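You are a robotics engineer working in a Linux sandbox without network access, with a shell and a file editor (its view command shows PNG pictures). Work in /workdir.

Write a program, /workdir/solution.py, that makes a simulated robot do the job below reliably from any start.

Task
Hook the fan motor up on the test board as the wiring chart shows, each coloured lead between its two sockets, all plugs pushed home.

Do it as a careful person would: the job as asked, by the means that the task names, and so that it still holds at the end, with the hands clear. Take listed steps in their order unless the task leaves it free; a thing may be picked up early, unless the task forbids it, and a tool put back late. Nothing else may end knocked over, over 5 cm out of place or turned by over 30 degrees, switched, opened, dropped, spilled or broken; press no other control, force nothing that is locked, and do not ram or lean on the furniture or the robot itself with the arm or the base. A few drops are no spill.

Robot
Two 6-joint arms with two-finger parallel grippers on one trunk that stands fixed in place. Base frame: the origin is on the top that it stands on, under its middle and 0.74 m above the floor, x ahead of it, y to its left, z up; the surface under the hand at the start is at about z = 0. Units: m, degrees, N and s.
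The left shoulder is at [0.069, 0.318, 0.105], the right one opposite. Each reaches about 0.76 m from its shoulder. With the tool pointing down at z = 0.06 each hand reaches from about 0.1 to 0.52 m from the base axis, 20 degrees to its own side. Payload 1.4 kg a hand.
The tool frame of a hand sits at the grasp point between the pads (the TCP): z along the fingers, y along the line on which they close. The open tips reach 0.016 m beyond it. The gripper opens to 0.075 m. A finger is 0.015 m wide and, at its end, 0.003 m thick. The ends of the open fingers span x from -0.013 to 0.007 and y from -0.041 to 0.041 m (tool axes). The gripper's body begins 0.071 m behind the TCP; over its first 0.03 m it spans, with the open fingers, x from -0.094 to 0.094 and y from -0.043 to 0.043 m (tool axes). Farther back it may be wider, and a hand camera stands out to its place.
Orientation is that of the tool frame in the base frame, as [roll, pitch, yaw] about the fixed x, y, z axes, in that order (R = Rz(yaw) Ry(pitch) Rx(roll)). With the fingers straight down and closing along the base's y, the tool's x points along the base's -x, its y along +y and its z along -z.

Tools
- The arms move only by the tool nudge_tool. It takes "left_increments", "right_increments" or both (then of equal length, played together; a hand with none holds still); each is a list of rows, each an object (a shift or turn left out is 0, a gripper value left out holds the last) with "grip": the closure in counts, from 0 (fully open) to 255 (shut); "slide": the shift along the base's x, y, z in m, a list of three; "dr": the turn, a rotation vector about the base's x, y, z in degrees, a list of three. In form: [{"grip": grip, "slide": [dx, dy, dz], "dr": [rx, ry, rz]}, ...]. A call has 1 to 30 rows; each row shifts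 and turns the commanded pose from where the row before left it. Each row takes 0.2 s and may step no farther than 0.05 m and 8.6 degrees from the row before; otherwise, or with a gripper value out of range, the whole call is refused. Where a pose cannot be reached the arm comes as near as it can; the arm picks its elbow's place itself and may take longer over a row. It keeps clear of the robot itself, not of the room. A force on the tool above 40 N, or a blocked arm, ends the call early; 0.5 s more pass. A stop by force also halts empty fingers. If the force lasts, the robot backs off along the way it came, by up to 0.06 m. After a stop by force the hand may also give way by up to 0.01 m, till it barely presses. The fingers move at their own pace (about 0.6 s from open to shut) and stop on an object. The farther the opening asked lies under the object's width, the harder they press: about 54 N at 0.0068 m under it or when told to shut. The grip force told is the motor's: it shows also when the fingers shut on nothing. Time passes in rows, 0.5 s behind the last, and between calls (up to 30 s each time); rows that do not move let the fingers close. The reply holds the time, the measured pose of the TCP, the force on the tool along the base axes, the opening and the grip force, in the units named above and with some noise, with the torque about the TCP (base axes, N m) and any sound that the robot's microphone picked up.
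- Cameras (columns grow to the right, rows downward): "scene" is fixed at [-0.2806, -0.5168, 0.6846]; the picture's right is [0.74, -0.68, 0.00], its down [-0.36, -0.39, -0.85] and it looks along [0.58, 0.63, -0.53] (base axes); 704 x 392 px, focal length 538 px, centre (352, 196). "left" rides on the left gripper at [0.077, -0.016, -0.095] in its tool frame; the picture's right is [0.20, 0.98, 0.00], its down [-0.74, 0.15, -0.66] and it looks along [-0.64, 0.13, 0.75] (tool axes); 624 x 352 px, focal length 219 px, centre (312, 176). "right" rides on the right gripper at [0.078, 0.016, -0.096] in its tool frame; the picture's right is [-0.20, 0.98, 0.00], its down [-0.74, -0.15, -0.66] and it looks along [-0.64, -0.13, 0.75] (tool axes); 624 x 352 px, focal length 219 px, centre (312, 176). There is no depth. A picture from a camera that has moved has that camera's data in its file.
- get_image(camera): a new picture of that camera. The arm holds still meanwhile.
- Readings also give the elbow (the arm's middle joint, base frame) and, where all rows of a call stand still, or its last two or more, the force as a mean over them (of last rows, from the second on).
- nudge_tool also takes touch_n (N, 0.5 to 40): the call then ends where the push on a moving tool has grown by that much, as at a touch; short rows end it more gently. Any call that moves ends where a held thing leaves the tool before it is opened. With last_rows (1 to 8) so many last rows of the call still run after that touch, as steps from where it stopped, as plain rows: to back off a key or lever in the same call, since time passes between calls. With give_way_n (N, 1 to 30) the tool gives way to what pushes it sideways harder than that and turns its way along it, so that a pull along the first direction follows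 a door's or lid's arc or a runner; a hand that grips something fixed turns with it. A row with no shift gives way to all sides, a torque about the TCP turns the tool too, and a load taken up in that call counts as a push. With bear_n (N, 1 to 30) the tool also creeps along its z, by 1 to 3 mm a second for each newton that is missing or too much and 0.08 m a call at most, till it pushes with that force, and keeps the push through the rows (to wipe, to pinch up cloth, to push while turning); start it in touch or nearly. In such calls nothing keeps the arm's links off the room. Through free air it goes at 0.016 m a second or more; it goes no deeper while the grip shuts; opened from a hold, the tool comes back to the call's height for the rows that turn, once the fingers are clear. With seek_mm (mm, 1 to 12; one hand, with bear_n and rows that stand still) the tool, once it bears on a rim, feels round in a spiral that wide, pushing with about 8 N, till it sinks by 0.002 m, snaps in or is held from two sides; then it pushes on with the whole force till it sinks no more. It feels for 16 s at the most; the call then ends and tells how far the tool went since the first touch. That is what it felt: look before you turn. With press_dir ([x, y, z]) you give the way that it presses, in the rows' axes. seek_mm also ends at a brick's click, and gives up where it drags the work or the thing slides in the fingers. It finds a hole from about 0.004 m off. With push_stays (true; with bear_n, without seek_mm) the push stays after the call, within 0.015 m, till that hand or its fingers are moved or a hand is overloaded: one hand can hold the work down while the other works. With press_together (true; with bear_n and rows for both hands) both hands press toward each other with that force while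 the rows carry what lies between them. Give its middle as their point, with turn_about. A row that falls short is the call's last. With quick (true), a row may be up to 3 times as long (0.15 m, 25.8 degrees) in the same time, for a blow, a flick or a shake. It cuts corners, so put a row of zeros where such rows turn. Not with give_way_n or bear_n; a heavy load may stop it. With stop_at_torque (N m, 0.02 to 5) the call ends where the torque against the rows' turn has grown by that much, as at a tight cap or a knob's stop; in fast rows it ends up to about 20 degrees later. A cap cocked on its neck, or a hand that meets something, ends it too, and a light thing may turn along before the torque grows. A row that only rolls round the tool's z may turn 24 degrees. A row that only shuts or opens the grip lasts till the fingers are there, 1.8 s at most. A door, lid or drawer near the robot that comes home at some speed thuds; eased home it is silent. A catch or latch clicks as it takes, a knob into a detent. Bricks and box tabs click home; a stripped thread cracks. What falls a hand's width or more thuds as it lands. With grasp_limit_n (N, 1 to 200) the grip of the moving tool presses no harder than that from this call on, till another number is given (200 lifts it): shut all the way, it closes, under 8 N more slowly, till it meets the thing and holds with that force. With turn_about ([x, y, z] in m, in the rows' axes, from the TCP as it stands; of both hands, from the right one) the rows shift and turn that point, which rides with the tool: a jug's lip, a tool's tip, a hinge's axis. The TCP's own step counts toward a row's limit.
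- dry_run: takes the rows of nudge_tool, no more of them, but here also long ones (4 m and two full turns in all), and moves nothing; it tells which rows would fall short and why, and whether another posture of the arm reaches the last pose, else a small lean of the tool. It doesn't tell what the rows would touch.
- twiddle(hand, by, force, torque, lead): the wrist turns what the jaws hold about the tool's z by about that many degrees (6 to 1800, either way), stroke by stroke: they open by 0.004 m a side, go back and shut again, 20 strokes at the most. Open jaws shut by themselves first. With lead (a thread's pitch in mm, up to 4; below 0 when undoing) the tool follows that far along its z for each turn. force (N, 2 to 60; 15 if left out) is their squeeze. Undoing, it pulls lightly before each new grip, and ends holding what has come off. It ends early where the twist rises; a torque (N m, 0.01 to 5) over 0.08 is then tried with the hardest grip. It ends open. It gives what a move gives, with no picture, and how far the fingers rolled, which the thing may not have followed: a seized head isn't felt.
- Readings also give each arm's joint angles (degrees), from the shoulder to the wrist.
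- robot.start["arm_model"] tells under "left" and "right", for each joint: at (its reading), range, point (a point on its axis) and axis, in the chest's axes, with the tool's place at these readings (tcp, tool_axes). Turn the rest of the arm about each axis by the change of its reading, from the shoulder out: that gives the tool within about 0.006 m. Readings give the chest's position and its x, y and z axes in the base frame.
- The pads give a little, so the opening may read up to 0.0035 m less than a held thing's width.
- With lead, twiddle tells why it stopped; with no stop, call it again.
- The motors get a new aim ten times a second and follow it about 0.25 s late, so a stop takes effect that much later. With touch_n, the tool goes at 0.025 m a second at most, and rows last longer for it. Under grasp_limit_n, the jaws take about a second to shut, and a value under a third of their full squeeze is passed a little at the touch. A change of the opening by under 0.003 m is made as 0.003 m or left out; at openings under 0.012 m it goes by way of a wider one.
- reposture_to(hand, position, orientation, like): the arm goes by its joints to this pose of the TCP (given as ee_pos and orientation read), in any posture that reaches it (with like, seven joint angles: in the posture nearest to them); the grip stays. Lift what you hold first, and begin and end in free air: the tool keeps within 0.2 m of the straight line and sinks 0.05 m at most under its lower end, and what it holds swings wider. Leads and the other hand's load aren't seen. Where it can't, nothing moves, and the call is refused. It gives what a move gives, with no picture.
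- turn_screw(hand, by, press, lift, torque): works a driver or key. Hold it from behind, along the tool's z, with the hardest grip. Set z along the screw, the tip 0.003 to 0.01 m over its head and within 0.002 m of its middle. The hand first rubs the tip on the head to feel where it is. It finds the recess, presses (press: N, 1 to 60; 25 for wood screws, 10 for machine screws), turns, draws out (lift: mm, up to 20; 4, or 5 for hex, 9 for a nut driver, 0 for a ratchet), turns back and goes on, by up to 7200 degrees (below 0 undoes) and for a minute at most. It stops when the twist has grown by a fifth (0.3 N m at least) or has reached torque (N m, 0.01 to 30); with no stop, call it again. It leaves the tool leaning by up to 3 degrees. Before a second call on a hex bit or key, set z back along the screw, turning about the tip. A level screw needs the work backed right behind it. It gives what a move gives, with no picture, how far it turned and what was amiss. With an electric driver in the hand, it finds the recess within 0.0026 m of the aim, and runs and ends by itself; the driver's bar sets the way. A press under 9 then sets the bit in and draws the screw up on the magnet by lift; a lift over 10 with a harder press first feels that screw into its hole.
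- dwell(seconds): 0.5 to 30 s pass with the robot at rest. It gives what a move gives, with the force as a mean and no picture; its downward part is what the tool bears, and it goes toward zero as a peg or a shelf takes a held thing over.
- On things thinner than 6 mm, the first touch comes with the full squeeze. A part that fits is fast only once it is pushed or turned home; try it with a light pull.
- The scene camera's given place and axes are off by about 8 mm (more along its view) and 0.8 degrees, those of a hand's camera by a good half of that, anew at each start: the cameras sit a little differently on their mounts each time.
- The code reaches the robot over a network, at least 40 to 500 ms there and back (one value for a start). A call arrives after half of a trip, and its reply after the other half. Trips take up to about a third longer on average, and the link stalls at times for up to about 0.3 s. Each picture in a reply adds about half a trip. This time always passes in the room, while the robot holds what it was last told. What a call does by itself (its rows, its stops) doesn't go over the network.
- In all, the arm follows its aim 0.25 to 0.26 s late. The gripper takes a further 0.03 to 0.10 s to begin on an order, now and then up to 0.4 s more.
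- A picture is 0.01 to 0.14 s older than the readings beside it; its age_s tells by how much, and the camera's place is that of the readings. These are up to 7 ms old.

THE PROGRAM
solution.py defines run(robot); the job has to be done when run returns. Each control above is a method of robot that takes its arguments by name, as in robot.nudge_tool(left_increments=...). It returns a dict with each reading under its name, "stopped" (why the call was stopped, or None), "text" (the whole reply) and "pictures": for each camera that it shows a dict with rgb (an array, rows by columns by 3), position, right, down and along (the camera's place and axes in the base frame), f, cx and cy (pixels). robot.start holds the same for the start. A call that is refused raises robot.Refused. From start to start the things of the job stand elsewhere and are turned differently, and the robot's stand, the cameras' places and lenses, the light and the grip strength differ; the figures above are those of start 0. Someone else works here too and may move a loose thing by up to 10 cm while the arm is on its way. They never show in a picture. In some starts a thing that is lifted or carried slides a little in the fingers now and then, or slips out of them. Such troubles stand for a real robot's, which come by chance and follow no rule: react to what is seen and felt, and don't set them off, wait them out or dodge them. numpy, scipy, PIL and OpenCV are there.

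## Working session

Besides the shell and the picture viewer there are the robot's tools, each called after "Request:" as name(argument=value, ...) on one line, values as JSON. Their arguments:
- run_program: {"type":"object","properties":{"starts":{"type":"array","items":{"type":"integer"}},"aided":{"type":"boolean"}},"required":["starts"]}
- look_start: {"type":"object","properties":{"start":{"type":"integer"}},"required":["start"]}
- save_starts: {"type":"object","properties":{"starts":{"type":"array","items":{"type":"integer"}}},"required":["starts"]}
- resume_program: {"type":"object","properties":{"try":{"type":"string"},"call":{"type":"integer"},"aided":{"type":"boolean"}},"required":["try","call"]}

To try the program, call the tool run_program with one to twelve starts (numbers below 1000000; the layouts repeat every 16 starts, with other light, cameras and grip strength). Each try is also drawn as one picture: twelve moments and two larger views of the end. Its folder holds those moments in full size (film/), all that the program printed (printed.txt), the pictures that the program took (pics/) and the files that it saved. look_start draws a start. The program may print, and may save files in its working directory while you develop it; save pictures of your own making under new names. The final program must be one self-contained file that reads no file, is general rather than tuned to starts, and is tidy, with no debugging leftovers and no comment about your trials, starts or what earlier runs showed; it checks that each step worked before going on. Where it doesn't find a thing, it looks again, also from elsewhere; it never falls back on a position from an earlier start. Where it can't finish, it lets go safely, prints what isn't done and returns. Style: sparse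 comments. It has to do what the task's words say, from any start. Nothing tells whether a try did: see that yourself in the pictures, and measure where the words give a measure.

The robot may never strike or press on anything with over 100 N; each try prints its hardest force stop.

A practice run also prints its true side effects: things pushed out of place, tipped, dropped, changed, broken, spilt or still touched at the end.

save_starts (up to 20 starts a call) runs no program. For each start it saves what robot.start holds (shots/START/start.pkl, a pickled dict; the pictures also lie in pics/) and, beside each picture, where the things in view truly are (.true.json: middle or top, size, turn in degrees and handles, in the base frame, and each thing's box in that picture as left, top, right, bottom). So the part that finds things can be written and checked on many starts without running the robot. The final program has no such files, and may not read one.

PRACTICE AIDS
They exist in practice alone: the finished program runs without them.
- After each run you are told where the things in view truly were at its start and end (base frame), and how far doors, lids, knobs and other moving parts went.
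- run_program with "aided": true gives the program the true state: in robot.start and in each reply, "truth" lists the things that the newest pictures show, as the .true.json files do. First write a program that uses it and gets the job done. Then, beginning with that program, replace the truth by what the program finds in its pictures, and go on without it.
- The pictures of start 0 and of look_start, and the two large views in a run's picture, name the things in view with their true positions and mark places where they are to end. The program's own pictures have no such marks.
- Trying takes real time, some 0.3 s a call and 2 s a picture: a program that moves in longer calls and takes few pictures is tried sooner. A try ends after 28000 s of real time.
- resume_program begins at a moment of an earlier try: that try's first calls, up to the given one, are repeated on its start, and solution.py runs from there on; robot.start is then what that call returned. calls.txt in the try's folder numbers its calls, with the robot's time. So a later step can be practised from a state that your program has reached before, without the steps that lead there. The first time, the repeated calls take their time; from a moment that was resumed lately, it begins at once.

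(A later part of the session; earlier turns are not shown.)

```bash
cd /workdir && cat src/plugs.py src/find.py
```

```text
# Mean and spread of lightness, log red/green and log green/blue, measured against the table top.
PLASTICS = {"blue": [[-0.43, -0.58, -0.86], [0.35, 0.12, 0.14]], "brown": [[-0.71, 0.27, 0.1], [0.3, 0.045, 0.08]],
            "white": [[0.3, -0.14, -0.24], [0.3, 0.035, 0.06]], "yellow": [[-0.22, 0.03, 1.1], [0.35, 0.06, 0.25]],
            "red": [[-0.67, 0.98, -0.15], [0.35, 0.2, 0.09]], "black": [[-1.15, -0.12, -0.23], [0.3, 0.04, 0.08]],
            "purple": [[-0.38, 0.29, -0.98], [0.35, 0.08, 0.17]]}
SURFACES = np.array([[[0, 0, 0], [0.35, 0.035, 0.07]], [[-0.66, 0.07, 0.01], [0.45, 0.04, 0.09]],
                     [[0.29, -0.11, -0.16], [0.3, 0.03, 0.05]], [[0.14, -0.15, -0.26], [0.3, 0.03, 0.05]],
                     [[0.11, -0.04, 0.28], [0.35, 0.03, 0.08]], [[0.04, -0.28, -0.34], [0.35, 0.04, 0.06]]])
CONTRAST = {"black": 0.8, "brown": 0.9}  # shadows blur the outline of dark plugs
RADIUS, PIN, HOLD = 0.0065, 0.017, 0.033
RANGE = 0.35
# Points of a plug's outline: distance from the tip, from the axis, outward normal along and across, and weight.
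OUTLINE = np.array([[s, side * t, ns, side * nt, w] for side in (-1, 1) for s, t, ns, nt, w in
                    [(s, RADIUS, 0, 1, 1) for s in (0.02, 0.025, 0.03, 0.035, 0.041)]
                    + [(PIN, 0.0039, -1, 0, 1), (PIN, 0.005, -0.9, 0.3, 1), (0.047, 0.0053, 0.3, 0.95, 1),
                       (0.052, 0.0038, 0.3, 0.95, 1), (0.06, 0.002, 0, 1, 0.7), (0.067, 0.002, 0, 1, 0.5)]])


class Plug:
    """A plug's place: the tip of its pin, and the way that it points."""

    def __init__(self, tip, axis, score=0.0):
        self.tip, self.axis, self.score = tip, axis, score

    def at(self, distance):
        return self.tip - distance * self.axis

    def near(self, other, gap=0.012):
        return norm(self.at(HOLD) - other.at(HOLD)) < gap


def climb(score, start, spread, rng, rounds=8):
    """Cross-entropy search for the best score near `start`."""
    mean, cov = np.array(start, float), np.diag(np.square(spread))
    for _ in range(rounds):
        x = rng.multivariate_normal(mean, cov, 160, method="cholesky")
        elite = x[np.argsort(-score(x))[:20]]
        mean, cov = elite.mean(0), 0.25 * cov + 0.9 * np.cov(elite.T)
    return mean, float(score(mean[None])[0])


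class Scene:
    """A hand camera's picture, sorted by colour with the help of what is known to stand in it."""

    def __init__(self, cell, arm, view):
        self.cell, self.view, self.odds, self.shares = cell, view, {}, {}
        h, w = view.rgb.shape[:2]
        rays = view.ray(np.stack(np.meshgrid(np.arange(2, w, 4), np.arange(2, h, 4)), -1))
        boxes = np.r_[[[-0.03 - cell.board[0], -0.6, -1, 0.43, 0.6, 0]], cell.boxes].reshape(-1, 2, 3)
        t = (boxes - cell.local(view.position)) / (rays @ rot([0, 0, cell.board[2]]) + 1e-9)[..., None, None, :]
        near = t.min(-2).max(-1)
        near = np.where((near > 0) & (near < t.max(-2).min(-1)), near, 9.0)
        self.depth, surface = near.min(-1), np.where(near.min(-1) < 9, near.argmin(-1), len(boxes))
        self.hidden = cv2.resize((surface >= len(SURFACES)).astype(np.uint8), (w, h), interpolation=cv2.INTER_NEAREST)
        self.hide_robot(arm)
        tone = view.log @ np.array([[1 / 3, 1, 0], [1 / 3, -1, 1], [1 / 3, 0, -1]], np.float32)
        known = self.hidden[2::4, 2::4] == 0
        light = tone[2::4, 2::4][known] - SURFACES[surface[known], 0]
        self.tone = tone - (np.median(light, 0) if len(light) > 50 else 0).astype(np.float32)

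    def hide_robot(self, arm):
        view, w = self.view, self.view.opening / 2
        finger = np.array([[x, w + y, z] for y0, y1, z, xs in ((-0.0005, 0.0035, 0.016, (0.007, -0.007)),
                                                               (-0.0005, 0.032, -0.066, (0.008, -0.094)))
                           for x in xs for y in (y0, y1)] + [[0.008, w + 0.029, -0.048]])
        palm = np.array([[x, y, z] for x in (-0.094, 0.008) for y in (-0.05, 0.05) for z in (-0.066, -0.09)])
        p, R = view.tool
        for part in (finger, finger * [1, -1, 1], palm):
            cv2.fillConvexPoly(self.hidden, cv2.convexHull(view.project(p + part @ R.T).astype(np.int32)), 1)
        other = self.cell.other(arm)
        centres, radii = self.cell.spheres(other, other.q, other.opening)
        feet = [a.chain.base + [0, y, 0] for a in self.cell.arms for y in (-0.065, 0, 0.065)] + [np.zeros(3)]
        self.hide(np.r_[centres, feet], np.r_[radii + 0.015, [0.05] * 7])

    def hide(self, centres, radii):
        ball = unit(np.random.default_rng(0).normal(size=(40, 3)))
        for centre, radius in zip(centres, radii):
            if (centre - self.view.position) @ self.view.axes[:, 2] > radius + 0.01:
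                outline = cv2.convexHull(self.view.project(centre + radius * ball).astype(np.int32))
                cv2.fillConvexPoly(self.hidden, outline, 1)

    def share(self, colour):
        """For each pixel, how much of it shows this plastic."""
        if not self.odds:
            kinds = {**PLASTICS, **{k: SURFACES[k] for k in (0, 1, 4, 5)}}
            tone = blur(self.tone, 0.6)
            odds = {k: (1 + np.square((tone - mean) / spread).sum(-1) / 5) ** -4 / spread.prod()
                    for k, (mean, spread) in zip(kinds, np.array(list(kinds.values()), np.float32))}
            total = sum(odds.values())
            self.odds = {k: odds[k] / total for k in PLASTICS}
        if colour not in self.shares:
            rgb = self.view.rgb.astype(np.float32)
            sure = cv2.morphologyEx((self.odds[colour] > 0.5).astype(np.float32), cv2.MORPH_OPEN, np.ones((3, 3)))
            own, ground = (blur(rgb * mask[..., None], 4) / (blur(mask, 4)[..., None] + 1e-4)
                           for mask in (sure, 1 - cv2.dilate(sure, np.ones((5, 5)))))
            mix = ((rgb - ground) * (own - ground)).sum(-1) / (np.square(own - ground).sum(-1) + 200)
            stray = np.square(rgb - ground - mix[..., None] * (own - ground)).sum(-1) / (np.square(rgb).sum(-1) + 3000)
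            mix = np.clip(2 * mix - 0.5, 0, 1) * np.minimum(100 * blur(sure, 4), 1) * np.exp(-stray / 0.006)
            self.shares[colour] = blur(np.maximum(mix, self.odds[colour]), 0.7)
        return self.shares[colour]

    def masked(self, colour):
        image = np.where(self.hidden, np.float32(np.nan), self.share(colour))
        image[[0, -1]] = image[:, [0, -1]] = np.nan
        return image

    def match(self, image, tip, axis, width=1.0):
        """How well the picture shows plugs at these places, from 0 to 1."""
        ray = tip - 0.03 * axis - self.view.position
        side = unit(np.cross(axis, ray))
        back = np.cross(side, unit(ray))
        s, t, ns, nt, weight = OUTLINE.T
        bulge = abs((unit(ray) * axis).sum(-1, keepdims=True)) * np.sqrt(RADIUS ** 2 - t ** 2) * (ns < 0)
        edge = tip[:, None] - s[:, None] * axis[:, None] + t[:, None] * side[:, None] - bulge[..., None] * back[:, None]
        width = width * np.maximum(1.3 * norm(ray) / self.view.f, 0.0014)[:, None, None]
        step = width * (ns[:, None] * back[:, None] + nt[:, None] * side[:, None])
        inner, outer = self.view.sample(image, edge - step), self.view.sample(image, edge + step)
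        return np.nan_to_num(inner - outer) @ weight / weight.sum()

    def covers(self, points):
        """Whether the picture would show a plug there."""
        ray = points - self.view.position
        free = 1 - cv2.dilate(self.hidden, np.ones((15, 15), np.uint8))
        return (self.view.shows(points, 12) & (norm(ray) < RANGE - 0.03) & (-unit(ray)[:, 2] > 0.4)
                & (self.view.sample(free, points[None])[0] > 0))

    def spots(self, colour):
        """Places where this plastic shows as a patch as wide as a plug."""
        solid = ((self.share(colour) > 0.4) & (self.hidden == 0)).astype(np.uint8)
        depth = cv2.resize(self.depth, solid.shape[::-1], interpolation=cv2.INTER_NEAREST)
        pixels = blur(cv2.distanceTransform(solid, cv2.DIST_L2, 5), 1.0)
        width, found = pixels * depth / self.view.f, []
        peaks = (pixels == cv2.dilate(pixels, np.ones((9, 9)))) & (pixels > 2) & (width > 0.0035) & (width < 0.016)
        for v, u in sorted(np.argwhere(peaks), key=lambda at: abs(width[tuple(at)] - RADIUS)):
            ray = self.view.ray([u + 0.5, v + 0.5])
            spot = self.view.position + ray * (depth[v, u] - RADIUS / max(-ray[2], 0.3))
            if -unit(ray)[2] > 0.35 and norm(spot - self.view.position) < RANGE and all(norm(spot - other) > 0.02 for other in found):
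                found.append(spot)
        return found[:8]


def fit_plug(scenes, colour, spot):
    """The plug that best explains the pictures near this place; one that rests on something is preferred."""
    cell, images = scenes[0].cell, [scene.masked(colour) for scene in scenes]

    def shape(x):
        axis = np.cos(x[:, 4:]) * level(x[:, 3]) + np.sin(x[:, 4:]) * UP
        return x[:, :3] + 0.03 * axis, axis

    def score(x, width=1.0):
        tip, axis = shape(x)
        gap = (cell.room(tip[:, None] - [[0], [PIN], [0.043]] * axis[:, None]) - [0.002, RADIUS, RADIUS]).min(1)
        return (np.mean([scene.match(image, tip, axis, width=width) for scene, image in zip(scenes, images)], 0)
                - 0.03 * np.log1p((gap / 0.0015) ** 2) - 0.03 * np.log1p((x[:, 4] / 0.07) ** 2))

    yaw, along, across = (a.ravel() for a in np.meshgrid(np.arange(24) * math.pi / 12, np.arange(-3, 4), [-1, 0, 1]))
    seeds = np.c_[spot + 0.004 * along[:, None] * level(yaw) + 0.003 * across[:, None] * level(yaw + 1.57), yaw, 0 * yaw]
    rough = score(seeds, 1.8)
    seeds = seeds[[rough.argmax(), np.argmax(rough - (np.cos(yaw - yaw[rough.argmax()]) > -0.5))]]
    x, best = max((climb(score, seed, [0.003, 0.003, 0.002, 0.15, 0.08], cell.rng) for seed in seeds), key=lambda r: r[1])
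    return Plug(*(part[0] for part in shape(x[None])), best / CONTRAST.get(colour, 1))


def find_plugs(scene, colour):
    found = []
    for plug in sorted((fit_plug([scene], colour, spot) for spot in scene.spots(colour)), key=lambda plug: -plug.score):
        if plug.score > 0.35 and not any(plug.near(other) for other in found):
            found.append(plug)
    return found


class Finder:
    """Keeps track of the loose plugs, and searches for them."""

    def __init__(self, cell):
        self.cell, self.known, self.duds = cell, {colour: [] for colour in PLASTICS}, []
        grid = cell.place(plane_grid(-0.33, 0.42, -0.58, 0.59, RADIUS, 0.025)).reshape(-1, 3)
        for height in (0.012, DECK):
            grid[cell.room(grid) < 0, 2] = height + RADIUS
        self.grid = grid[(cell.room(grid) > 0) & (grid[:, 0] > 0)]

    def trust(self, plug):
        """A plug's score, less what speaks against it: the print on the board, or a grip that found nothing."""
        on_board = self.cell.off_plate(plug.at(HOLD)) == 0
        return plug.score - 0.3 * on_board - 0.12 * sum(plug.near(dud) for dud in self.duds)

    def trusted(self, colour, least=0.5):
        return sorted((plug for plug in self.known[colour] if self.trust(plug) > least), key=self.trust)[::-1]

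    def look(self, arm):
        scene = Scene(self.cell, arm, arm.look())
        for colour, old in self.known.items():
            found = find_plugs(scene, colour)
            self.known[colour] = found + [plug for plug in old if not scene.covers(plug.at(np.c_[[PIN, 0.05]])).all()
                                          and not any(plug.near(new, 0.02) for new in found)]
        return scene

    def search(self, colour, hints, anchor):
        """Looks where a plug is most likely, then farther afield, until one shows."""
        cell, local = self.cell, self.cell.local(self.grid)
        outside = norm(np.maximum(abs(local[:, :2] - [0.1, 0]) - [0.155, 0.2], 0))
        weight = np.where(outside > 0, np.exp(-outside / 0.1), 0.2) * (0.02 if hints else 1)
        weight = weight + sum(np.exp(-norm(self.grid - hint) / 0.04) for hint in hints)
        if anchor is not None:
            weight = weight * (norm(self.grid - anchor) < TETHER + 0.08)
        self.known[colour] = []
        outlooks = [cell.outlooks(arm, [-0.25, -0.5, 0.07], [0.3, 0.5, 0.22], self.grid, 0.95, 0.035) for arm in cell.arms]
        for k in range(12 if anchor is None else 4):
            options = []
            for arm, (q, seen, distance) in zip(cell.arms, outlooks):
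                worth = (seen * np.clip((RANGE - distance) / 0.15, 0, 1)) @ weight / weight.sum()
                worth *= np.exp(-0.25 * abs(q - arm.q).max(1))
                options.append((worth.max(), arm, q[worth.argmax()]))
            _, arm, q = max(options, key=lambda option: option[0])
            cell.park(cell.other(arm))
            cell.travel(arm, q, OPEN, then=[q])
            scene = self.look(arm)
            if self.trusted(colour, 0.55 - 0.025 * k):
                return self.trusted(colour, 0.55 - 0.025 * k)
            weight = weight * np.where(scene.covers(self.grid), 0.1, 0.9)
            weight = weight + sum(0.05 * weight.sum() * np.exp(-norm(self.grid - plug.at(HOLD)) / 0.015)
                                  for plug in self.trusted(colour, 0.35) if plug.score > 0.35)
        return []
```

```bash
cd /workdir && cat src/moves.py
```

```text
GRIP = np.array([-0.002, 0.0, 0.0107])  # where a plug's axis is to pass between the pads
LEAN = 0.27  # of the hand, with the plug upright in it
HOME = 0.0177
HOVER = 0.05
RELEASE = 0.026
OUTLET = np.array([-0.07, 0.0, -0.04])  # where the lead of an upright plug leaves the hand
# Sides of the blocks against which a plug can be turned upright: x, y and the way they face.
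WALLS = np.array([[x, s * y, s * facing] for s in (-1, 1) for x, y, facing in (
    (0.032, 0.156, 0), (0.032, 0.138, 0), (-0.04, 0.136, math.pi), (-0.04, 0.036, math.pi),
    (-0.022, 0.174, math.pi / 2), (0.014, 0.174, math.pi / 2))])


def in_hand(angle, point=GRIP, length=HOLD):
    axis = vector(np.sin(angle), 0, np.cos(angle))
    return Plug(point + length * axis, axis)


def angle_of(held):
    return math.atan2(held.axis[0], held.axis[2])


def is_plug(opening):
    return 0.0105 < opening < 0.0138


def strain(cell, arm, q, opening, skip=3):
    """Cost of working in these postures: near joint limits, at full stretch, or close to things."""
    slack = arm.chain.slack(q)
    cost, ok = np.full(slack.shape, np.inf), slack > 0.03
    if ok.any():
        gap = cell.clearance(arm, q[ok], opening, skip, 0.0, alone=True)
        cost[ok] = np.where(gap > 0.0, np.exp(-slack[ok] / 0.1) + 2 * np.exp(-q[ok][:, 2] / 0.25) + np.exp(-gap / 0.003), np.inf)
    return cost


def grips(cell, arm, plug, others):
    """Ways to take a plug: cost, joint vectors, the plug's angle in the hand, and the opening."""
    angle, roll = (np.radians(a).reshape(-1, 1) for a in np.meshgrid(np.arange(-99, 100, 6), np.arange(0, 360, 10)))
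    across = unit(np.cross(plug.axis, [1e-3, 0, 1]))
    y = np.cos(roll) * across + np.sin(roll) * np.cross(plug.axis, across)
    normal = np.cross(y, plug.axis)
    R = np.stack([np.sin(angle) * plug.axis + np.cos(angle) * normal, y, np.cos(angle) * plug.axis - np.sin(angle) * normal], -1)
    keep = (R[:, 2, 2] < -0.7) & (abs(y[:, 2]) < 0.36)
    R, angle, tilt = R[keep], angle[keep, 0], abs(y[keep, 2])
    p = plug.at(HOLD) - R @ GRIP
    q, options = arm.joints(p, R), []
    base = 4 * tilt + np.where(arm.chain.slack(arm.joints(p + HOVER * UP, R)) > 0.03, 0, np.inf)
    for opening, extra in ((0.035, 0), (0.027, 0.3), (0.021, 0.8)):
        tips = p[:, None] + hand_spheres(opening)[:2, :3] @ R.swapaxes(1, 2)
        blocked = np.maximum(0.0045 - cell.room(tips + 0.006 * UP), 0).sum(1)
        for other in others:
            apart = norm(tips[:, :, None] - other.at(np.c_[[0.02, 0.027, 0.034, 0.041, 0.048]])).min((1, 2))
            blocked += 0.3 * np.maximum(0.012 - apart, 0)
        options.append((base + extra + blocked / 0.001 + strain(cell, arm, q, opening), q, angle, np.full(len(q), opening)))
    return [np.concatenate(part) for part in zip(*options)]


def pivot_path(cell, arm, held, wall):
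    """Joint vectors that carry a held plug's pin against a wall until the plug stands upright."""
    angle, point = angle_of(held), held.at(HOLD)
    side = 1 if angle > LEAN else -1
    first = np.clip(angle - 0.8, LEAN, 0.66) if side > 0 else np.clip(angle + 0.8, -0.2, LEAN)
    slant, t = abs(angle - first), np.linspace(0, 1, 11)
    gap = np.interp(t, [0, 1], [max(HOLD * math.sin(slant), RADIUS) + 0.014, RADIUS - 0.003 * abs(angle - LEAN)])
    height = np.interp(t, [0.2, 1], [min(0.052, 0.029 + HOLD * math.cos(slant)), 0.0545])
    facing = wall[2] + cell.board[2]
    R = tool_axes(facing + (side < 0) * math.pi, np.interp(t, [0.2, 0.9], [first, LEAN - 0.08 * side]))
    return arm.joints(cell.place([*wall[:2], 0]) + gap[:, None] * level(facing) + height[:, None] * UP - R @ point, R)


def best_wall(cell, arm, held, stops):
    """The cost of the best wall on a way through these points, and that wall."""
    q = np.array([pivot_path(cell, arm, held, wall)[[0, 5, -1]] for wall in WALLS])
    spots = cell.place(WALLS * [1, 1, 0])
    cost = cell.shaken(strain(cell, arm, q, 0.012).max(1) + sum(norm(spots - stop) for stop in stops))
    return cost.min(), WALLS[cost.argmin()]


def best_heading(cell, arm, held, socket):
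    """The cost of pushing a held plug into a socket, and the best frame of the tool for that."""
    heading = np.radians(np.arange(-120, 121, 7.5))
    R = tool_axes(heading, angle_of(held))
    q = arm.joints(socket + np.array([-HOME, 0.04])[:, None, None] * UP - R @ held.tip, R)
    cost = strain(cell, arm, q, RELEASE).max(0) + 0.15 * abs(heading) + 0.1 * np.nan_to_num(q[0, :, 5] ** 2)
    return cost.min(), R[cell.shaken(cost).argmin()]


def inspection(cell, arm, q):
    """A posture above a grip from which the camera looks down on the plug."""
    p, R = arm.pose(q)
    lean, turn = -math.asin(R[2, 0]), np.radians([0, 10, 20, 30, 40])
    above = arm.joints(p + HOVER * UP, R @ rot(turn[:, None] * [0, 1, 0]))
    return above[np.argmin(strain(cell, arm, above, OPEN).clip(0, 9) + 3 * np.maximum(lean - turn, 0) + turn)]


def take(cell, arm, q, angle, opening):
    """From above a plug, goes down and shuts the fingers on it."""
    p, R = arm.pose(q)
    heights = np.array([0.04, 0.028, 0.016, 0.008, 0.002, -0.002])
    path = list(arm.joints(p + heights[:, None] * UP, R))
    arm.run(arm.line(p + heights[0] * UP, R) + arm.run_up(path[:3]), opening, grasp_limit_n=200)
    if norm(arm.pose()[0] - arm.pose(path[2])[0]) > 0.004:
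        arm.run(arm.run_up(path[:3]))
    arm.run(path[3:], free=False)
    shut(arm, opening)
    arm.held = in_hand(angle)


def shut(arm, opening):
    arm.run([], 0, hold=4)
    if not is_plug(arm.opening):
        arm.run([], opening, hold=2)
        raise Setback("the fingers did not shut on a plug")


def pivot(cell, arm, wall):
    """Turns the plug upright in a light grip."""
    path, outward = pivot_path(cell, arm, arm.held, wall), level(wall[2] + cell.board[2])
    turned, point = angle_of(arm.held) - LEAN, arm.held.at(HOLD)
    cell.travel(arm, path[0], height=None if norm(arm.pose(path[0])[0] - arm.pose()[0]) > 0.04 else 0)
    arm.run([], 0, hold=4, grasp_limit_n=3)
    force = np.interp(np.arange(len(path)), [1, 4, 10], [0, 1.0, 2.2])
    path = arm.press(path, point, -force[:, None, None] * outward)
    arm.run([*path[1:], path[-1]], free=False)
    arm.run([], 0, hold=3, grasp_limit_n=200)
    arm.held = in_hand(LEAN, point - [0.005 * turned, 0, 0])
    flat = arm.pose()
    if not is_plug(arm.opening):
        raise Setback("the plug slipped off the pads")
    R = tool_axes(bearing(-flat[1][:, 0]), LEAN)
    spot = cell.place([*wall[:2], DECK - 0.009]) - R @ arm.held.tip
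    path = arm.joints(spot + np.array([0.012, 0.012, 0.008, 0.004, 0, -0.004, -0.006])[:, None] * outward, R)
    arm.run([*path, *2 * [arm.press(path[-1], arm.held.tip, -outward)]], free=False)
    touched = (arm.pose()[0] - arm.pose(arm.want)[0]) @ outward > 0.004
    held = gauge(cell, arm, wall, flat)
    arm.run([arm.q, path[0]], free=False)
    if not touched or abs(angle_of(held) - LEAN) > 0.33:
        raise Setback("the plug did not come upright in the fingers")
    arm.held = held


def gauge(cell, arm, wall, flat):
    """Where the plug sits in the hand, from two poses in which it touched the wall: with its barrel, and with its pin."""
    outward, foot = level(wall[2] + cell.board[2]), cell.place([*wall[:2], 0])
    shift, angle = (a.ravel() for a in np.meshgrid(np.arange(-0.016, 0.016, 0.0002), np.arange(-0.7, 0.7, 0.015)))
    plugs = in_hand(LEAN + angle[:, None], (arm.held.at(HOLD) + shift[:, None] * [1, 0, 0])[:, None])
    s = np.arange(0.002, 0.034, 0.001)
    cost = (shift / 0.006) ** 2 + (angle / 0.2) ** 2
    for p, R in (flat, arm.pose()):
        points = p + plugs.at(s[:, None]) @ R.T
        gap = (points - foot) @ outward - np.where(s < PIN, 0.002, RADIUS) + np.maximum(points[..., 2] - DECK + 0.001, 0) * 2
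        cost += (gap.min(1) / 0.0004) ** 2
    return Plug(plugs.tip[cost.argmin(), 0], plugs.axis[cost.argmin(), 0])


def aloft(cell, arm, point, near):
    """A posture much like `near` in which the held plug's lead hangs down from about this point, and its cost."""
    turn, shift = cell.rng.normal(size=(2, 2500, 3)) * [[[0.6] * 3], [[0.02, 0.02, 0.015]]]
    R = rot(turn) @ arm.pose(near)[1]
    q = arm.joints(point + shift - R @ OUTLET, R)
    cost = 0.4 * norm(q - near) + 2 * np.maximum(-R[:, 2, 0] - 0.5, 0) + (norm(shift) / 0.04) ** 2
    ok = np.flatnonzero(arm.chain.slack(q) > 0.12)
    if not len(ok):
        return np.inf, near
    gap = cell.clearance(arm, q[ok], arm.opening)
    cost = cost[ok] + np.where(gap > 0.025, np.exp((0.025 - gap) / 0.015), np.inf) + 2 * np.exp(-q[ok, 2] / 0.25)
    return cost.min(), q[ok[cost.argmin()]] if cost.min() < np.inf else near


class Socket:
    """An arm's work at one socket, with an upright plug."""

    def __init__(self, cell, arm, name, held):
        self.cell, self.arm, self.name, self.held, self.place = cell, arm, name, held, cell.place(SOCKETS[name])
        cost, self.R = best_heading(cell, arm, held, self.place)
        if cost == np.inf:
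            raise Setback(f"socket {name} is out of reach")
        self.shift = np.zeros(3)

    def joints(self, offset, turn=(0, 0, 0)):
        R = rot(turn) @ self.R
        q = self.arm.joints(self.place + self.shift + offset - R @ self.held.tip, R)
        if self.arm.chain.slack(q).min() < -0.05:
            raise Setback(f"socket {self.name} is at the edge of the arm's reach")
        return q

    def push(self, offset, force, turn=(0, 0, 0)):
        return self.arm.press(self.joints(offset, turn), self.held.tip, -force * UP)

    def tip(self):
        return self.arm.where(self.held.tip) - self.place

    def sight(self):
        """Corrects the socket's place by the sockets round it that the hand's camera sees."""
        view, sockets = self.arm.look(), self.cell.place(SOCKET_XYZ)
        index, uv = match_sockets(view, sockets, 0.002, 0.008)
        weight = np.exp(-norm(sockets[index] - self.place) / 0.03)
        self.place = self.place + weight @ (view.on_plane(uv, DECK) - sockets[index]) / (weight.sum() + 0.03)

    def land(self, spot):
        stroke = list(self.joints(spot + np.array([0.012, 0.006, 0.001])[:, None] * UP))
        self.arm.run(self.arm.run_up(stroke) + [self.push(spot - 0.002 * UP, 1.5), self.push(spot - 0.003 * UP, 2.5)], free=False)
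        if self.tip()[2] > -0.003:
            self.shift -= np.clip(self.tip() - spot, -0.004, 0.004) * [0.7, 0.7, 0]

    def wiggle(self, spot):
        circle = 0.006 * level(np.arange(7) * math.pi / 3)
        self.arm.run([self.push(spot + step - 0.003 * UP, 2) for step in (*circle, 0)], free=False, lead=False)

    def approach(self):
        """Finds the socket in a picture, and the length of the plug by touching the block beside the socket."""
        beside = 0.009 * self.R[:, 1] * [1, 1, 0]
        self.cell.travel(self.arm, self.joints(beside + 0.016 * UP))
        self.sight()
        for _ in range(2):
            self.land(beside)
            excess = self.tip()[2]
            self.held.tip = self.held.at(-excess)
            if abs(excess) < 0.005:
                return

    def enter(self):
        """Sets the pin down wherever the hole is most likely, and wiggles it, until it sinks."""
        grid = plane_grid(-0.012, 0.0121, -0.008, 0.0081, 0, 0.0005)
        odds = (1 + np.square(grid / [0.004, 0.0022, 1]).sum(-1)) ** -2.5
        spots = grid @ rot(bearing(self.R[:, 0]) * UP).T
        for _ in range(12):
            spot = spots.reshape(-1, 3)[blur(odds, 2.5).argmax()]
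            self.land(spot)
            if self.tip()[2] > -0.003:
                self.wiggle(spot)
            if self.tip()[2] < -0.003:
                return True
            odds *= 1 - 0.92 * np.exp(-(norm(spots - self.tip() * [1, 1, 0]) / 0.002) ** 4)
        return False

    def shove(self, force, rock):
        """Pushes or pulls along the socket, rocking the plug about its tip so that it cannot jam."""
        aim = max(self.tip()[2] - math.copysign(0.006, force), -HOME) * UP
        turns = [rock * r * level(k * math.pi / 3) for k, r in enumerate([0.5, 0.8, 1, 1, 1, 1, 0.8, 0.6, 0.3]) if rock]
        self.arm.run([self.push(aim, force, turn) for turn in [(0, 0, 0), *turns, (0, 0, 0)]], free=False, lead=False)

    def seat(self, limit):
        """Pushes harder and harder until the plug is heard to snap in, and then once more."""
        self.place = self.place + self.tip() * [1, 1, 0]
        for force, rock in ((7, 0), (12, 0), (12, 0.11), (17, 0.12), (23, 0.14), (30, 0.08)):
            if force <= limit and not self.arm.snapped:
                self.shove(force, rock)
        if self.arm.snapped:
            self.shove(12, 0.05)

    def clear(self, width):
        """Pushes leads away from the socket, with the pin sliding round it on the block."""
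        turn = self.cell.rng.choice([-1, 1]) * np.arange(14) * math.pi / 5 + self.cell.rng.choice([0, math.pi])
        spots = np.interp(np.arange(14), [0, 2], [0.25, 1])[:, None] * level(turn) * [0.025, width, 0]
        self.land(spots[0])
        self.arm.run([self.push(spot - 0.002 * UP, 1.5) for spot in spots[1:]], free=False)
        self.arm.run([self.joints(spots[-1] + 0.02 * UP), self.joints(0.02 * UP)], free=False)

    def insert(self):
        """Whether the plug went home; if not, it is lifted clear again. A lead under its collar can hold it up."""
        self.approach()
        self.arm.snapped = False
        for k, limit in enumerate((12, 12, 17, 30)):
            entered = False
            with attempt():
                if k:
                    self.clear(0.011 + 0.002 * k)
                entered = self.enter()
                if entered:
                    self.seat(limit)
            if self.arm.snapped:
                return True
            self.pull()
            if not entered or not is_plug(self.arm.opening):
                break
        return False

    def pull(self):
        for force in (2, 6, 10, 14, 19, 24, 30):
            if self.tip()[2] < -0.001:
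                self.shove(-force, 0.05 * (force > 9))
        if self.tip()[2] < -0.001:
            let_go(self.arm)
            raise Setback(f"the plug does not come out of socket {self.name}")
        self.arm.run([self.joints(0.025 * UP)])
        self.arm.popped = False

    def grasp(self):
        """Takes hold of the plug that stands in the socket."""
        def stroke():
            return list(self.joints(np.c_[[-0.05, -0.035, -0.02, -0.01, 0]] * self.R[:, 2] - HOME * UP))

        self.cell.travel(self.arm, stroke()[0], RELEASE)
        self.sight()
        self.arm.run(self.arm.run_up(stroke()), free=False, grasp_limit_n=200)
        shut(self.arm, RELEASE)
        p, R = self.arm.pose()
        self.held.tip = (self.place - HOME * UP - p) @ R * [1, 0, 1]
        self.arm.held = self.held


def let_go(arm):
    """Takes the load off, opens a little and draws back along the fingers."""
    p, R = arm.pose()
    arm.run([arm.q], free=False, lead=False)
    arm.run([], max(RELEASE, arm.opening), hold=2)
    arm.held = arm.tether = None
    back = arm.joints(p - np.array([0.015, 0.03, 0.05])[:, None] * R[:, 2], R)
    arm.run(back[arm.chain.slack(back) > 0.01])
```

```bash
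cd /workdir && cat src/job.py src/devtools.py
```

```text
# The wiring chart, with the middle sockets first.
WIRING = {"red": ("3", "HI"), "yellow": ("2", "MID"), "white": ("1", "LOW"), "blue": ("N", "COM"),
          "black": ("A", "RUN"), "brown": ("L", "IN"), "purple": ("B", "AUX")}
DETOUR = 4.0
HANG = 0.41


class Job:
    def __init__(self, robot):
        self.cell, self.seated, self.hints = Cell(robot), set(), {colour: [] for colour in WIRING}

    def prepare(self):
        cell = self.cell
        cell.locate_board()
        for arm in cell.arms:
            persist(cell.calibrate, arm)
        self.finder = Finder(cell)

    def mark(self, name, seated):
        self.seated = self.seated | {name} if seated else self.seated - {name}
        posts = [[*(SOCKETS[n] - [0.006, 0.006, 0]), *(SOCKETS[n] + [0.006, 0.006, 0.036])] for n in sorted(self.seated)]
        self.cell.boxes = np.array([*BOXES, *posts])
        self.cell.ceiling = 0.12 if self.seated else 0.0

    def vacant(self, colour):
        return [name for name in WIRING[colour] if name not in self.seated]

    def anchor(self, colour):
        """Where the lead leaves its seated plug, if it has one."""
        return next((self.cell.place(SOCKETS[name]) + 0.04 * UP for name in WIRING[colour] if name in self.seated), None)

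    def crowding(self, spots):
        """A cost for laying a plug near the loose leads."""
        others = [other for kind in self.finder.known for other in self.finder.trusted(kind)]
        return sum(np.exp(-(norm(spots[:, None] - other.at(np.c_[[0.01, 0.04, 0.08, 0.12, 0.16]])).min(1) / 0.045) ** 2)
                   for other in others)

    def plan(self, plug, names, arms):
        """The best way to take a plug: cost, arm, joints, angle, opening, and its socket (None: move it only)."""
        cell, options = self.cell, []
        others = [other for kind in self.finder.known for other in self.finder.trusted(kind)
                  if not other.near(plug) and other.near(plug, 0.06)]
        for arm in arms:
            cost, q, angle, opening = grips(cell, arm, plug, others)
            if not np.isfinite(cost).any():
                continue
            reach = {name: best_heading(cell, arm, in_hand(LEAN), cell.place(SOCKETS[name]))[0] + 6 * SOCKETS[name][0]
                     for name in names}
            name = min(reach, key=reach.get)
            turning = [best_wall(cell, arm, in_hand(a), [plug.tip])[0] for a in (-1.0, 1.2)]
            onward = (reach[name] - 6 * SOCKETS[name][0] + np.where(angle < LEAN, *turning)
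                      + np.interp(np.degrees(angle), [-69, -63, -51, 0, 57, 93, 99], [9, 2, 1, 0, 0, 0.7, 9]))
            cost = cost + np.minimum(onward, DETOUR + 0.3 * abs(abs(angle) - 1.1)) + 0.1 * np.nan_to_num(abs(q - arm.q).max(1))
            k = cell.shaken(cost).argmin()
            options.append((cost[k], arm, q[k], angle[k], opening[k], name if onward[k] < DETOUR else None))
        return min(options, key=lambda option: option[0], default=(np.inf,))

    def fetch(self, colour):
        """Finds a loose plug of this colour and takes it; returns the arm and the socket to go to."""
        cell, finder, names = self.cell, self.finder, self.vacant(colour)
        plugs = (finder.trusted(colour) or finder.search(colour, self.hints[colour], self.anchor(colour)))[:len(names)]
        finder.known[colour] = []
        if not plugs:
            raise Stranded(f"no loose {colour} plug in sight")
        self.hints[colour] = [plug.at(HOLD) for plug in plugs]
        plug, way = min(((plug, self.plan(plug, names, cell.arms)) for plug in plugs), key=lambda option: option[1][0])
        for k in range(4):
            if way[0] == np.inf or len(names) == 1 and way[0] > DETOUR + 2:
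                finder.duds.append(plug)
                raise Stranded(f"no way to take the {colour} plug")
            arm, aim = way[1:3]
            cell.park(cell.other(arm))
            hover = inspection(cell, arm, aim)
            cell.travel(arm, hover, OPEN, None if k == 0 or abs(hover - arm.q).max() > 0.6 else 0, [hover])
            if k == 3:
                break
            finder.look(arm)
            fresh, finder.known[colour] = finder.trusted(colour, min(0.42, finder.trust(plug) - 0.1)), []
            if not fresh:
                raise Setback(f"the {colour} plug is not where it was")
            plug = min(fresh, key=lambda new: norm(new.at(HOLD) - plug.at(HOLD)))
            plugs = [plug, *(other for other in fresh + plugs if not other.near(plug, 0.02))][:len(names)]
            self.hints[colour], finder.known[colour] = [other.at(HOLD) for other in plugs], plugs
            way = self.plan(plug, names, [arm] if k else cell.arms)
            finder.known[colour] = []
            if way[0] < DETOUR + 2 and way[1] is arm and abs(way[2] - aim).max() < 0.35:
                break
        try:
            take(cell, *way[1:5])
        except Setback:
            finder.duds.append(plug)
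            raise
        arm.tether = self.anchor(colour)
        self.hints[colour] = self.hints[colour][1:]
        return arm, way[5]

    def put_down(self, colour, arm):
        """Lays the held plug on a free part of the table from where it can be taken to its socket."""
        cell, count, names = self.cell, 3000, self.vacant(colour)
        p, R = arm.pose()
        now = Plug(p + R @ arm.held.tip, R @ arm.held.axis)
        angle = angle_of(arm.held)
        lean = np.clip(angle - math.copysign(math.pi / 2, angle), -0.55, 0.65)
        heading = cell.rng.uniform(-math.pi, math.pi, count)
        spot = cell.place(cell.rng.uniform([-0.2, -0.42, RADIUS], [0.22, 0.42, RADIUS], (count, 3)))
        R, axis = tool_axes(heading, lean), -math.copysign(1, angle) * level(heading)
        rise = max(HOLD * math.cos(angle - lean) - 0.003, 0) + 0.003
        q = arm.joints(spot + rise * UP - R @ arm.held.at(HOLD), R)
        free = np.min([cell.off_plate(spot + s * axis) for s in (-0.03, 0.04)], 0) > 0.04
        cost = strain(cell, arm, q, RELEASE) + np.where(free & (spot[:, 0] > 0.1), 0, np.inf) + 2 * self.crowding(spot)
        cost += 2 * norm(spot - now.tip) - 0.7 * axis @ now.axis + 3 * norm(spot - cell.place(SOCKETS[names[0]]))
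        held, tether, arm.held, arm.tether = arm.held, arm.tether, None, None
        best, tried = (np.inf, None), []
        for k in np.argsort(cost)[:np.isfinite(cost).sum()]:
            if len(tried) < 25 and all(norm(spot[k] - spot[j]) + 0.1 * norm(axis[k] - axis[j]) > 0.05 for j in tried):
                tried.append(k)
                best = min(best, (cost[k] + self.prospect(Plug(spot[k] + HOLD * axis[k], axis[k]), names), k))
        arm.held, arm.tether = held, tether
        if best[1] is not None:
            cell.travel(arm, q[best[1]])
        self.hints[colour].append(arm.where(held.at(HOLD)))
        let_go(arm)

    def prospect(self, plug, names):
        """What it would cost to take a plug from this place to a socket."""
        way = self.plan(plug, names, self.cell.arms)
        return min(way[0] + 3 * (way[-1] is None), 12)

    def lay_out(self, colour, arm, name):
        """Lifts the whole lead, and lays its loose end on open table within reach of the socket."""
        cell, names = self.cell, [other for other in WIRING[colour] if other != name]
        turn, distance = (a.ravel() for a in np.meshgrid(np.radians(np.arange(0, 360, 12)), np.arange(0.17, 0.3, 0.02)))
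        spots = cell.place(SOCKETS[name]) * [1, 1, 0] + distance[:, None] * level(turn) + RADIUS * UP
        cost = cell.shaken(8 * distance + 1.5 * self.crowding(spots) + 4 * np.exp(-cell.off_plate(spots) / 0.04))
        usable = (cell.off_plate(spots) > 0.05) & (spots[:, 0] > 0.09) & (cell.local(spots)[:, 0] < 0.12)
        above = np.mean([arm.pose()[0], *self.hints[colour][:1]], 0) * [1, 1, 0] + HANG * UP
        raised, held = aloft(cell, arm, above, arm.want)[1], arm.held
        arm.held, options, tried = None, [], []
        for k in sorted(np.flatnonzero(usable), key=lambda k: cost[k]):
            if len(options) < 10 and all(norm(spots[k] - spots[j]) > 0.03 for j in tried):
                tried.append(k)
                effort, over = aloft(cell, arm, spots[k] + 0.03 * level(turn[k]) + HANG * UP, raised)
                if effort < np.inf:
                    mates = [Plug(spots[k] + HOLD * axis, axis) for axis in level(turn[k] + np.array([-0.45, 0.45]))]
                    options.append((cost[k] + 0.6 * effort + np.mean([self.prospect(mate, names) for mate in mates]), k, over))
        arm.held = held
        if not options:
            return
        cell.travel(arm, raised, height=0.22)
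        for _, k, over in sorted(options, key=lambda option: option[0])[:3]:
            low = aloft(cell, arm, spots[k] - 0.02 * level(turn[k]) + 0.25 * UP, over)[1]
            try:
                path = np.array([raised, *cell.way_to(arm, over, arm.opening), *cell.way_to(arm, low, arm.opening, start=over)])
            except Setback:
                continue
            arm.run(np.stack([(path[:-1] + path[1:]) / 2, path[1:]], 1).reshape(-1, 6))
            self.hints[colour] = [spots[k]]
            return

    def plug_in(self, colour, arm, name):
        """Takes a held, upright plug to its socket; returns whether it went home."""
        socket = Socket(self.cell, arm, name, arm.held)
        if len(self.vacant(colour)) == 2:
            self.lay_out(colour, arm, name)
        if socket.insert():
            self.mark(name, True)
            let_go(arm)
        return name in self.seated

    def connect(self, colour):
        """Brings one loose plug of this lead into a socket."""
        cell = self.cell
        arm, name = self.fetch(colour)
        if name is None:
            return self.put_down(colour, arm)
        for _ in range(2):
            cost, wall = best_wall(cell, arm, arm.held, [arm.pose()[0], cell.place(SOCKETS[name])][:3 - len(self.vacant(colour))])
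            if cost < np.inf:
                pivot(cell, arm, wall)
                if self.plug_in(colour, arm, name):
                    return
        raise Setback(f"the {colour} plug did not get into socket {name}")

    def free_mate(self, colour):
        """Brings a loose plug that cannot be found or taken into the open, by lifting the lead at its seated end."""
        cell, name = self.cell, next(name for name in WIRING[colour] if name in self.seated)
        self.mark(name, False)
        try:
            arm = min(cell.arms, key=lambda arm: cell.shaken(best_heading(cell, arm, in_hand(LEAN), cell.place(SOCKETS[name]))[0]))
            cell.park(cell.other(arm))
            socket = Socket(cell, arm, name, in_hand(LEAN))
            socket.grasp()
            socket.pull()
        except Setback:
            self.mark(name, True)
            raise
        if not self.plug_in(colour, arm, name):
            raise Setback(f"the {colour} plug did not get back into socket {name}")

    def recover(self, colour):
        for arm in self.cell.arms:
            if arm.held is not None:
                if is_plug(arm.opening):
                    self.put_down(colour, arm)
                else:
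                    self.hints[colour].append(arm.where(arm.held.at(HOLD)))
                    let_go(arm)

    def wire(self, colour, tries=10):
        """Works at one lead until both its plugs are home, or the tries run out."""
        self.cell.doubt, misses = 0.0, 0
        self.finder.known.setdefault(colour, [])
        for _ in range(tries):
            if not self.vacant(colour):
                break
            try:
                self.recover(colour)
                if misses >= 3 and len(self.vacant(colour)) == 1:
                    misses = 0
                    self.free_mate(colour)
                self.connect(colour)
            except Setback as setback:
                print(setback)
                misses += 3 if isinstance(setback, Stranded) else 1
                self.cell.doubt = min(self.cell.doubt + 0.15, 0.6)
        with attempt():
            persist(self.recover, colour)
        if not self.vacant(colour):
            del self.finder.known[colour]

    def review(self):
        """Looks at the sockets from several sides, and strikes off those that show as empty."""
        cell = self.cell
        sockets, views = cell.place(SOCKET_XYZ), []
        for arm in cell.arms:
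            cell.park(cell.other(arm))
            q, seen, distance = cell.outlooks(arm, [-0.2, -0.3, 0.1], [0.1, 0.3, 0.22], sockets, 1.05, 0.04)
            worth, weight = seen * np.clip((RANGE - distance) / 0.15, 0, 1), np.ones(len(sockets))
            for _ in range(2):
                k = (worth @ weight).argmax()
                weight, worth = weight * (1 - 0.8 * worth[k]), worth * np.minimum(norm(q - q[k]), 1)[:, None]
                cell.travel(arm, q[k], OPEN, then=[q[k]])
                views.append(arm.look())


import pickle, os, time, sys, copy, traceback
np.set_printoptions(precision=4, suppress=True, linewidth=200)
cv2.setNumThreads(1)
def TR(az,lean,tilt=0): return tool_axes(math.radians(az),math.radians(lean),math.radians(tilt))
class Rec:
    def __init__(s,robot,base=0): s.r=robot; s.start=robot.start; s.Refused=robot.Refused; s.log=[('start',None,robot.start)]; s.last=robot.start; s.base=base
    def __getattr__(s,name):
        if name.startswith('__'): raise AttributeError(name)
        def f(**kw):
            out=getattr(s.r,name)(**kw); o=dict(out); o['pictures']={k:{a:b for a,b in p.items() if a!='rgb'} for k,p in out.get('pictures',{}).items()}; s.log.append((name,kw,o))
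            if 'left_ee_pos' in out: s.last=out
            return out
        return f
LINES=[]; VIEWS={}; CTX={}; EVENTS=[]
def callno(): return len(CTX['rec'].log)-1+CTX['rec'].base
def say(*a): LINES.append(' '.join(str(x) for x in a))
def mm(v): return np.round(np.asarray(v)*1000,1)
def who(n=2): return '/'.join(f.name for f in traceback.extract_stack()[-n-3:-n] if f.name not in('wrapped','run','wire'))
def event(kind,**kw): EVENTS.append(dict(kw,kind=kind,call=callno(),t=CTX['rec'].last['time_s'],colour=CTX.get('colour'),name=CTX.get('name')))
View.__getstate__=lambda s:{k:x for k,x in s.__dict__.items() if k not in('rgb','log')}
_look=Arm.look
def look(self):
    v=_look(self)
    if 'rec' in CTX:
        cell=CTX['job'].cell; o=cell.other(self); v.call=callno()
        VIEWS[v.call]=dict(v.__getstate__(),side=self.side,who=who(),held=self.held and (self.held.tip.copy(),self.held.axis.copy()),colour=CTX.get('colour'),name=CTX.get('name'),boxes=cell.boxes,other=(o.q,o.opening))
        say(f'#{v.call} look {self.side[0]} {who()}')
    return v
Arm.look=look
_run=Arm.run
def arm_run(self,path,*a,**kw):
    try: _run(self,path,*a,**kw)
    finally:
        if 'rec' in CTX: rep(self,who()+f' n{len(path)}')
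Arm.run=arm_run
def rep(arm,tag=''):
    p,R=arm.pose(); g,G=arm.pose(arm.want); out=arm.robot.last; cell=CTX['job'].cell
    extra=[l for l in out['text'].split('\n') if not any(l.startswith(k) for k in ('time_s','left_','right_','chest','left joints allow','right joints allow'))]
    ins=CTX.get('ins'); tip=f' tip{mm(ins.tip())}' if ins and arm.held is not None else ''
    say(f"#{callno()} {out['time_s']} {arm.side[0]} {tag} p{np.round(cell.local(p)*1000).astype(int)} e{mm(p-g)} r{np.round(np.degrees(rotvec(R@G.T)),1)} F{arm.force} op {arm.opening}{tip}",extra or '')
def spy(owner,name,before=None,after=None):
    f=owner[name] if isinstance(owner,dict) else getattr(owner,name)
    def wrapped(*a,**kw):
        if 'rec' not in CTX: return f(*a,**kw)
        if before: before(*a,**kw)
        try: out=f(*a,**kw)
        except Setback as e:
            if not hasattr(e,'told'): e.told=1; say('SETBACK',name,e); event('setback',where=name,why=str(e))
            raise
        if after: after(out,*a,**kw)
        return out
    owner.__setitem__(name,wrapped) if isinstance(owner,dict) else setattr(owner,name,wrapped)
def pl(p): cell=CTX['job'].cell; return f"{np.round(cell.local(p.at(HOLD))*1000).astype(int)} yaw {np.degrees(bearing(p.axis)):.0f} pitch {np.degrees(np.arcsin(p.axis[2])):.0f} s{p.score:.2f}"
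def _connect(job,colour): CTX.update(colour=colour,name=None,ins=None); checkpoint(job,f'c{callno()}'); say('=====',colour,job.vacant(colour),'cpu %.0f'%time.process_time()); event('connect'); finish(CTX['rec'],False)
spy(Job,'connect',_connect)
spy(Job,'fetch',None,lambda out,job,c:(CTX.update(name=out[1]),event('fetched',side=out[0].side,angle=angle_of(out[0].held))))
spy(Job,'put_down',lambda *a:(CTX.update(ins=None),event('put_down')))
spy(Job,'recover')
spy(Job,'free_mate',lambda job,c:(CTX.update(colour=c,ins=None),checkpoint(job,f'c{callno()}'),say('===== FREE',c),event('note',text='FREE')))
spy(Job,'lay_out',lambda job,c,arm,name:CTX.update(name=name,ins=None),lambda o,job,c,arm,name:(say('   LAY',mm(job.cell.local(job.hints[c][0]))),event('note',text='lay%s'%np.round(job.cell.local(job.hints[c][0])[:2]*1000).astype(int))))
spy(Socket,'pull',lambda s:(CTX.update(ins=s),event('note',text='pull')))
spy(Socket,'clear',lambda s,w:event('note',text='SWEEP'))
spy(Socket,'grasp',lambda s:CTX.update(ins=s))
def _plan(w,job,plug,names,arms):
    if 'prospect' not in who(3): say('   plan',pl(plug),'->','none' if len(w)==1 else f'{w[1].side} cost {w[0]:.2f} phi {np.degrees(w[3]):.0f} open {w[4]} to {w[5]}'); CTX['plug']=plug
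spy(Job,'plan',None,_plan)
spy(Finder,'look',None,lambda sc,f,arm:say('   known',CTX['colour'],[pl(p) for p in f.known[CTX['colour']][:4]]))
spy(globals(),'take',lambda cell,arm,*a:event('take',plug=pl(CTX['plug'])))
spy(globals(),'pivot',lambda cell,arm,wall:(CTX.update(ins=None),say('   wall',wall),event('pivot',wall=wall,angle=angle_of(arm.held))))
spy(globals(),'gauge',None,lambda o,cell,arm,wall,flat:(say('   GAUGE T',mm(o.tip),'phi %.1f'%np.degrees(angle_of(o))),event('gauge',tip=o.tip.copy(),angle=angle_of(o),wall=wall,side=arm.side)))
spy(Socket,'approach',lambda s:CTX.update(ins=s),lambda o,s:say('   T',mm(s.arm.held.tip),'phi %.1f'%np.degrees(angle_of(s.arm.held)),'socket corr',mm(s.place-s.cell.place(SOCKETS[CTX['name']]))))
spy(Socket,'wiggle',None,lambda o,s,spot:event('wiggle',tip=s.tip()))
spy(Socket,'enter',None,lambda o,s:event('entered',T=(s.place+s.tip()[2]*UP-s.arm.pose()[0])@s.arm.pose()[1],guess=s.arm.held.tip.copy(),ok=o))
spy(Socket,'land',None,lambda o,s,spot:event('land',spot=spot,tip=s.tip()))
def _seated(o,s,limit):
    p,R=s.arm.pose(); T=(s.place-HOME*UP-p)@R; ax=-UP@R
    say('   SEATED T',mm(T),'phi %.1f side %.1f'%(np.degrees(np.arctan2(ax[0],ax[2])),np.degrees(ax[1]))); event('seated',T=T,axis=ax,side=s.arm.side,guess=s.arm.held.tip.copy(),snap=s.arm.snapped)
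spy(Socket,'seat',None,_seated)
def finish(rec,full=True):
    open('say.txt','w').write('\n'.join(LINES)+'\n')
    if full: pickle.dump(rec.log,open('log.pkl','wb')); pickle.dump(VIEWS,open('views.pkl','wb')); pickle.dump(EVENTS,open('events.pkl','wb'))
class _P(pickle.Pickler):
    def persistent_id(s,o):
        if isinstance(o,Rec) or type(o).__name__ in('Fake','Sim'): return 'robot'
        if isinstance(o,type) and globals().get(o.__name__) is o and o.__module__ not in ('builtins',) and not o.__module__.startswith(('scipy','numpy')): return o.__name__
def checkpoint(job,name):
    with open(name+'.pkl','wb') as f: _P(f).dump(job)
def restore(robot,f):
    class U(pickle.Unpickler):
        def persistent_load(s,k): return robot if k=='robot' else globals()[k]
    return U(open(f,'rb')).load()
def session(robot,body,resume=None):
    rec=Rec(robot,int(resume.split('/c')[-1][:-4]) if resume else 0); job=restore(rec,resume) if resume else Job(rec); CTX.update(rec=rec,job=job)
    import builtins; globals()['print']=lambda *a:say('PRINT',*a)
    try: body(job)
    except Exception: say(traceback.format_exc()); builtins.print('CRASH',traceback.format_exc()[-300:])
    finally:
        checkpoint(job,f'c{callno()}'); finish(rec); builtins.print('seated',len(job.seated),'setbacks',sum(e['kind']=='setback' for e in EVENTS),'cpu %.0f'%time.process_time())
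```

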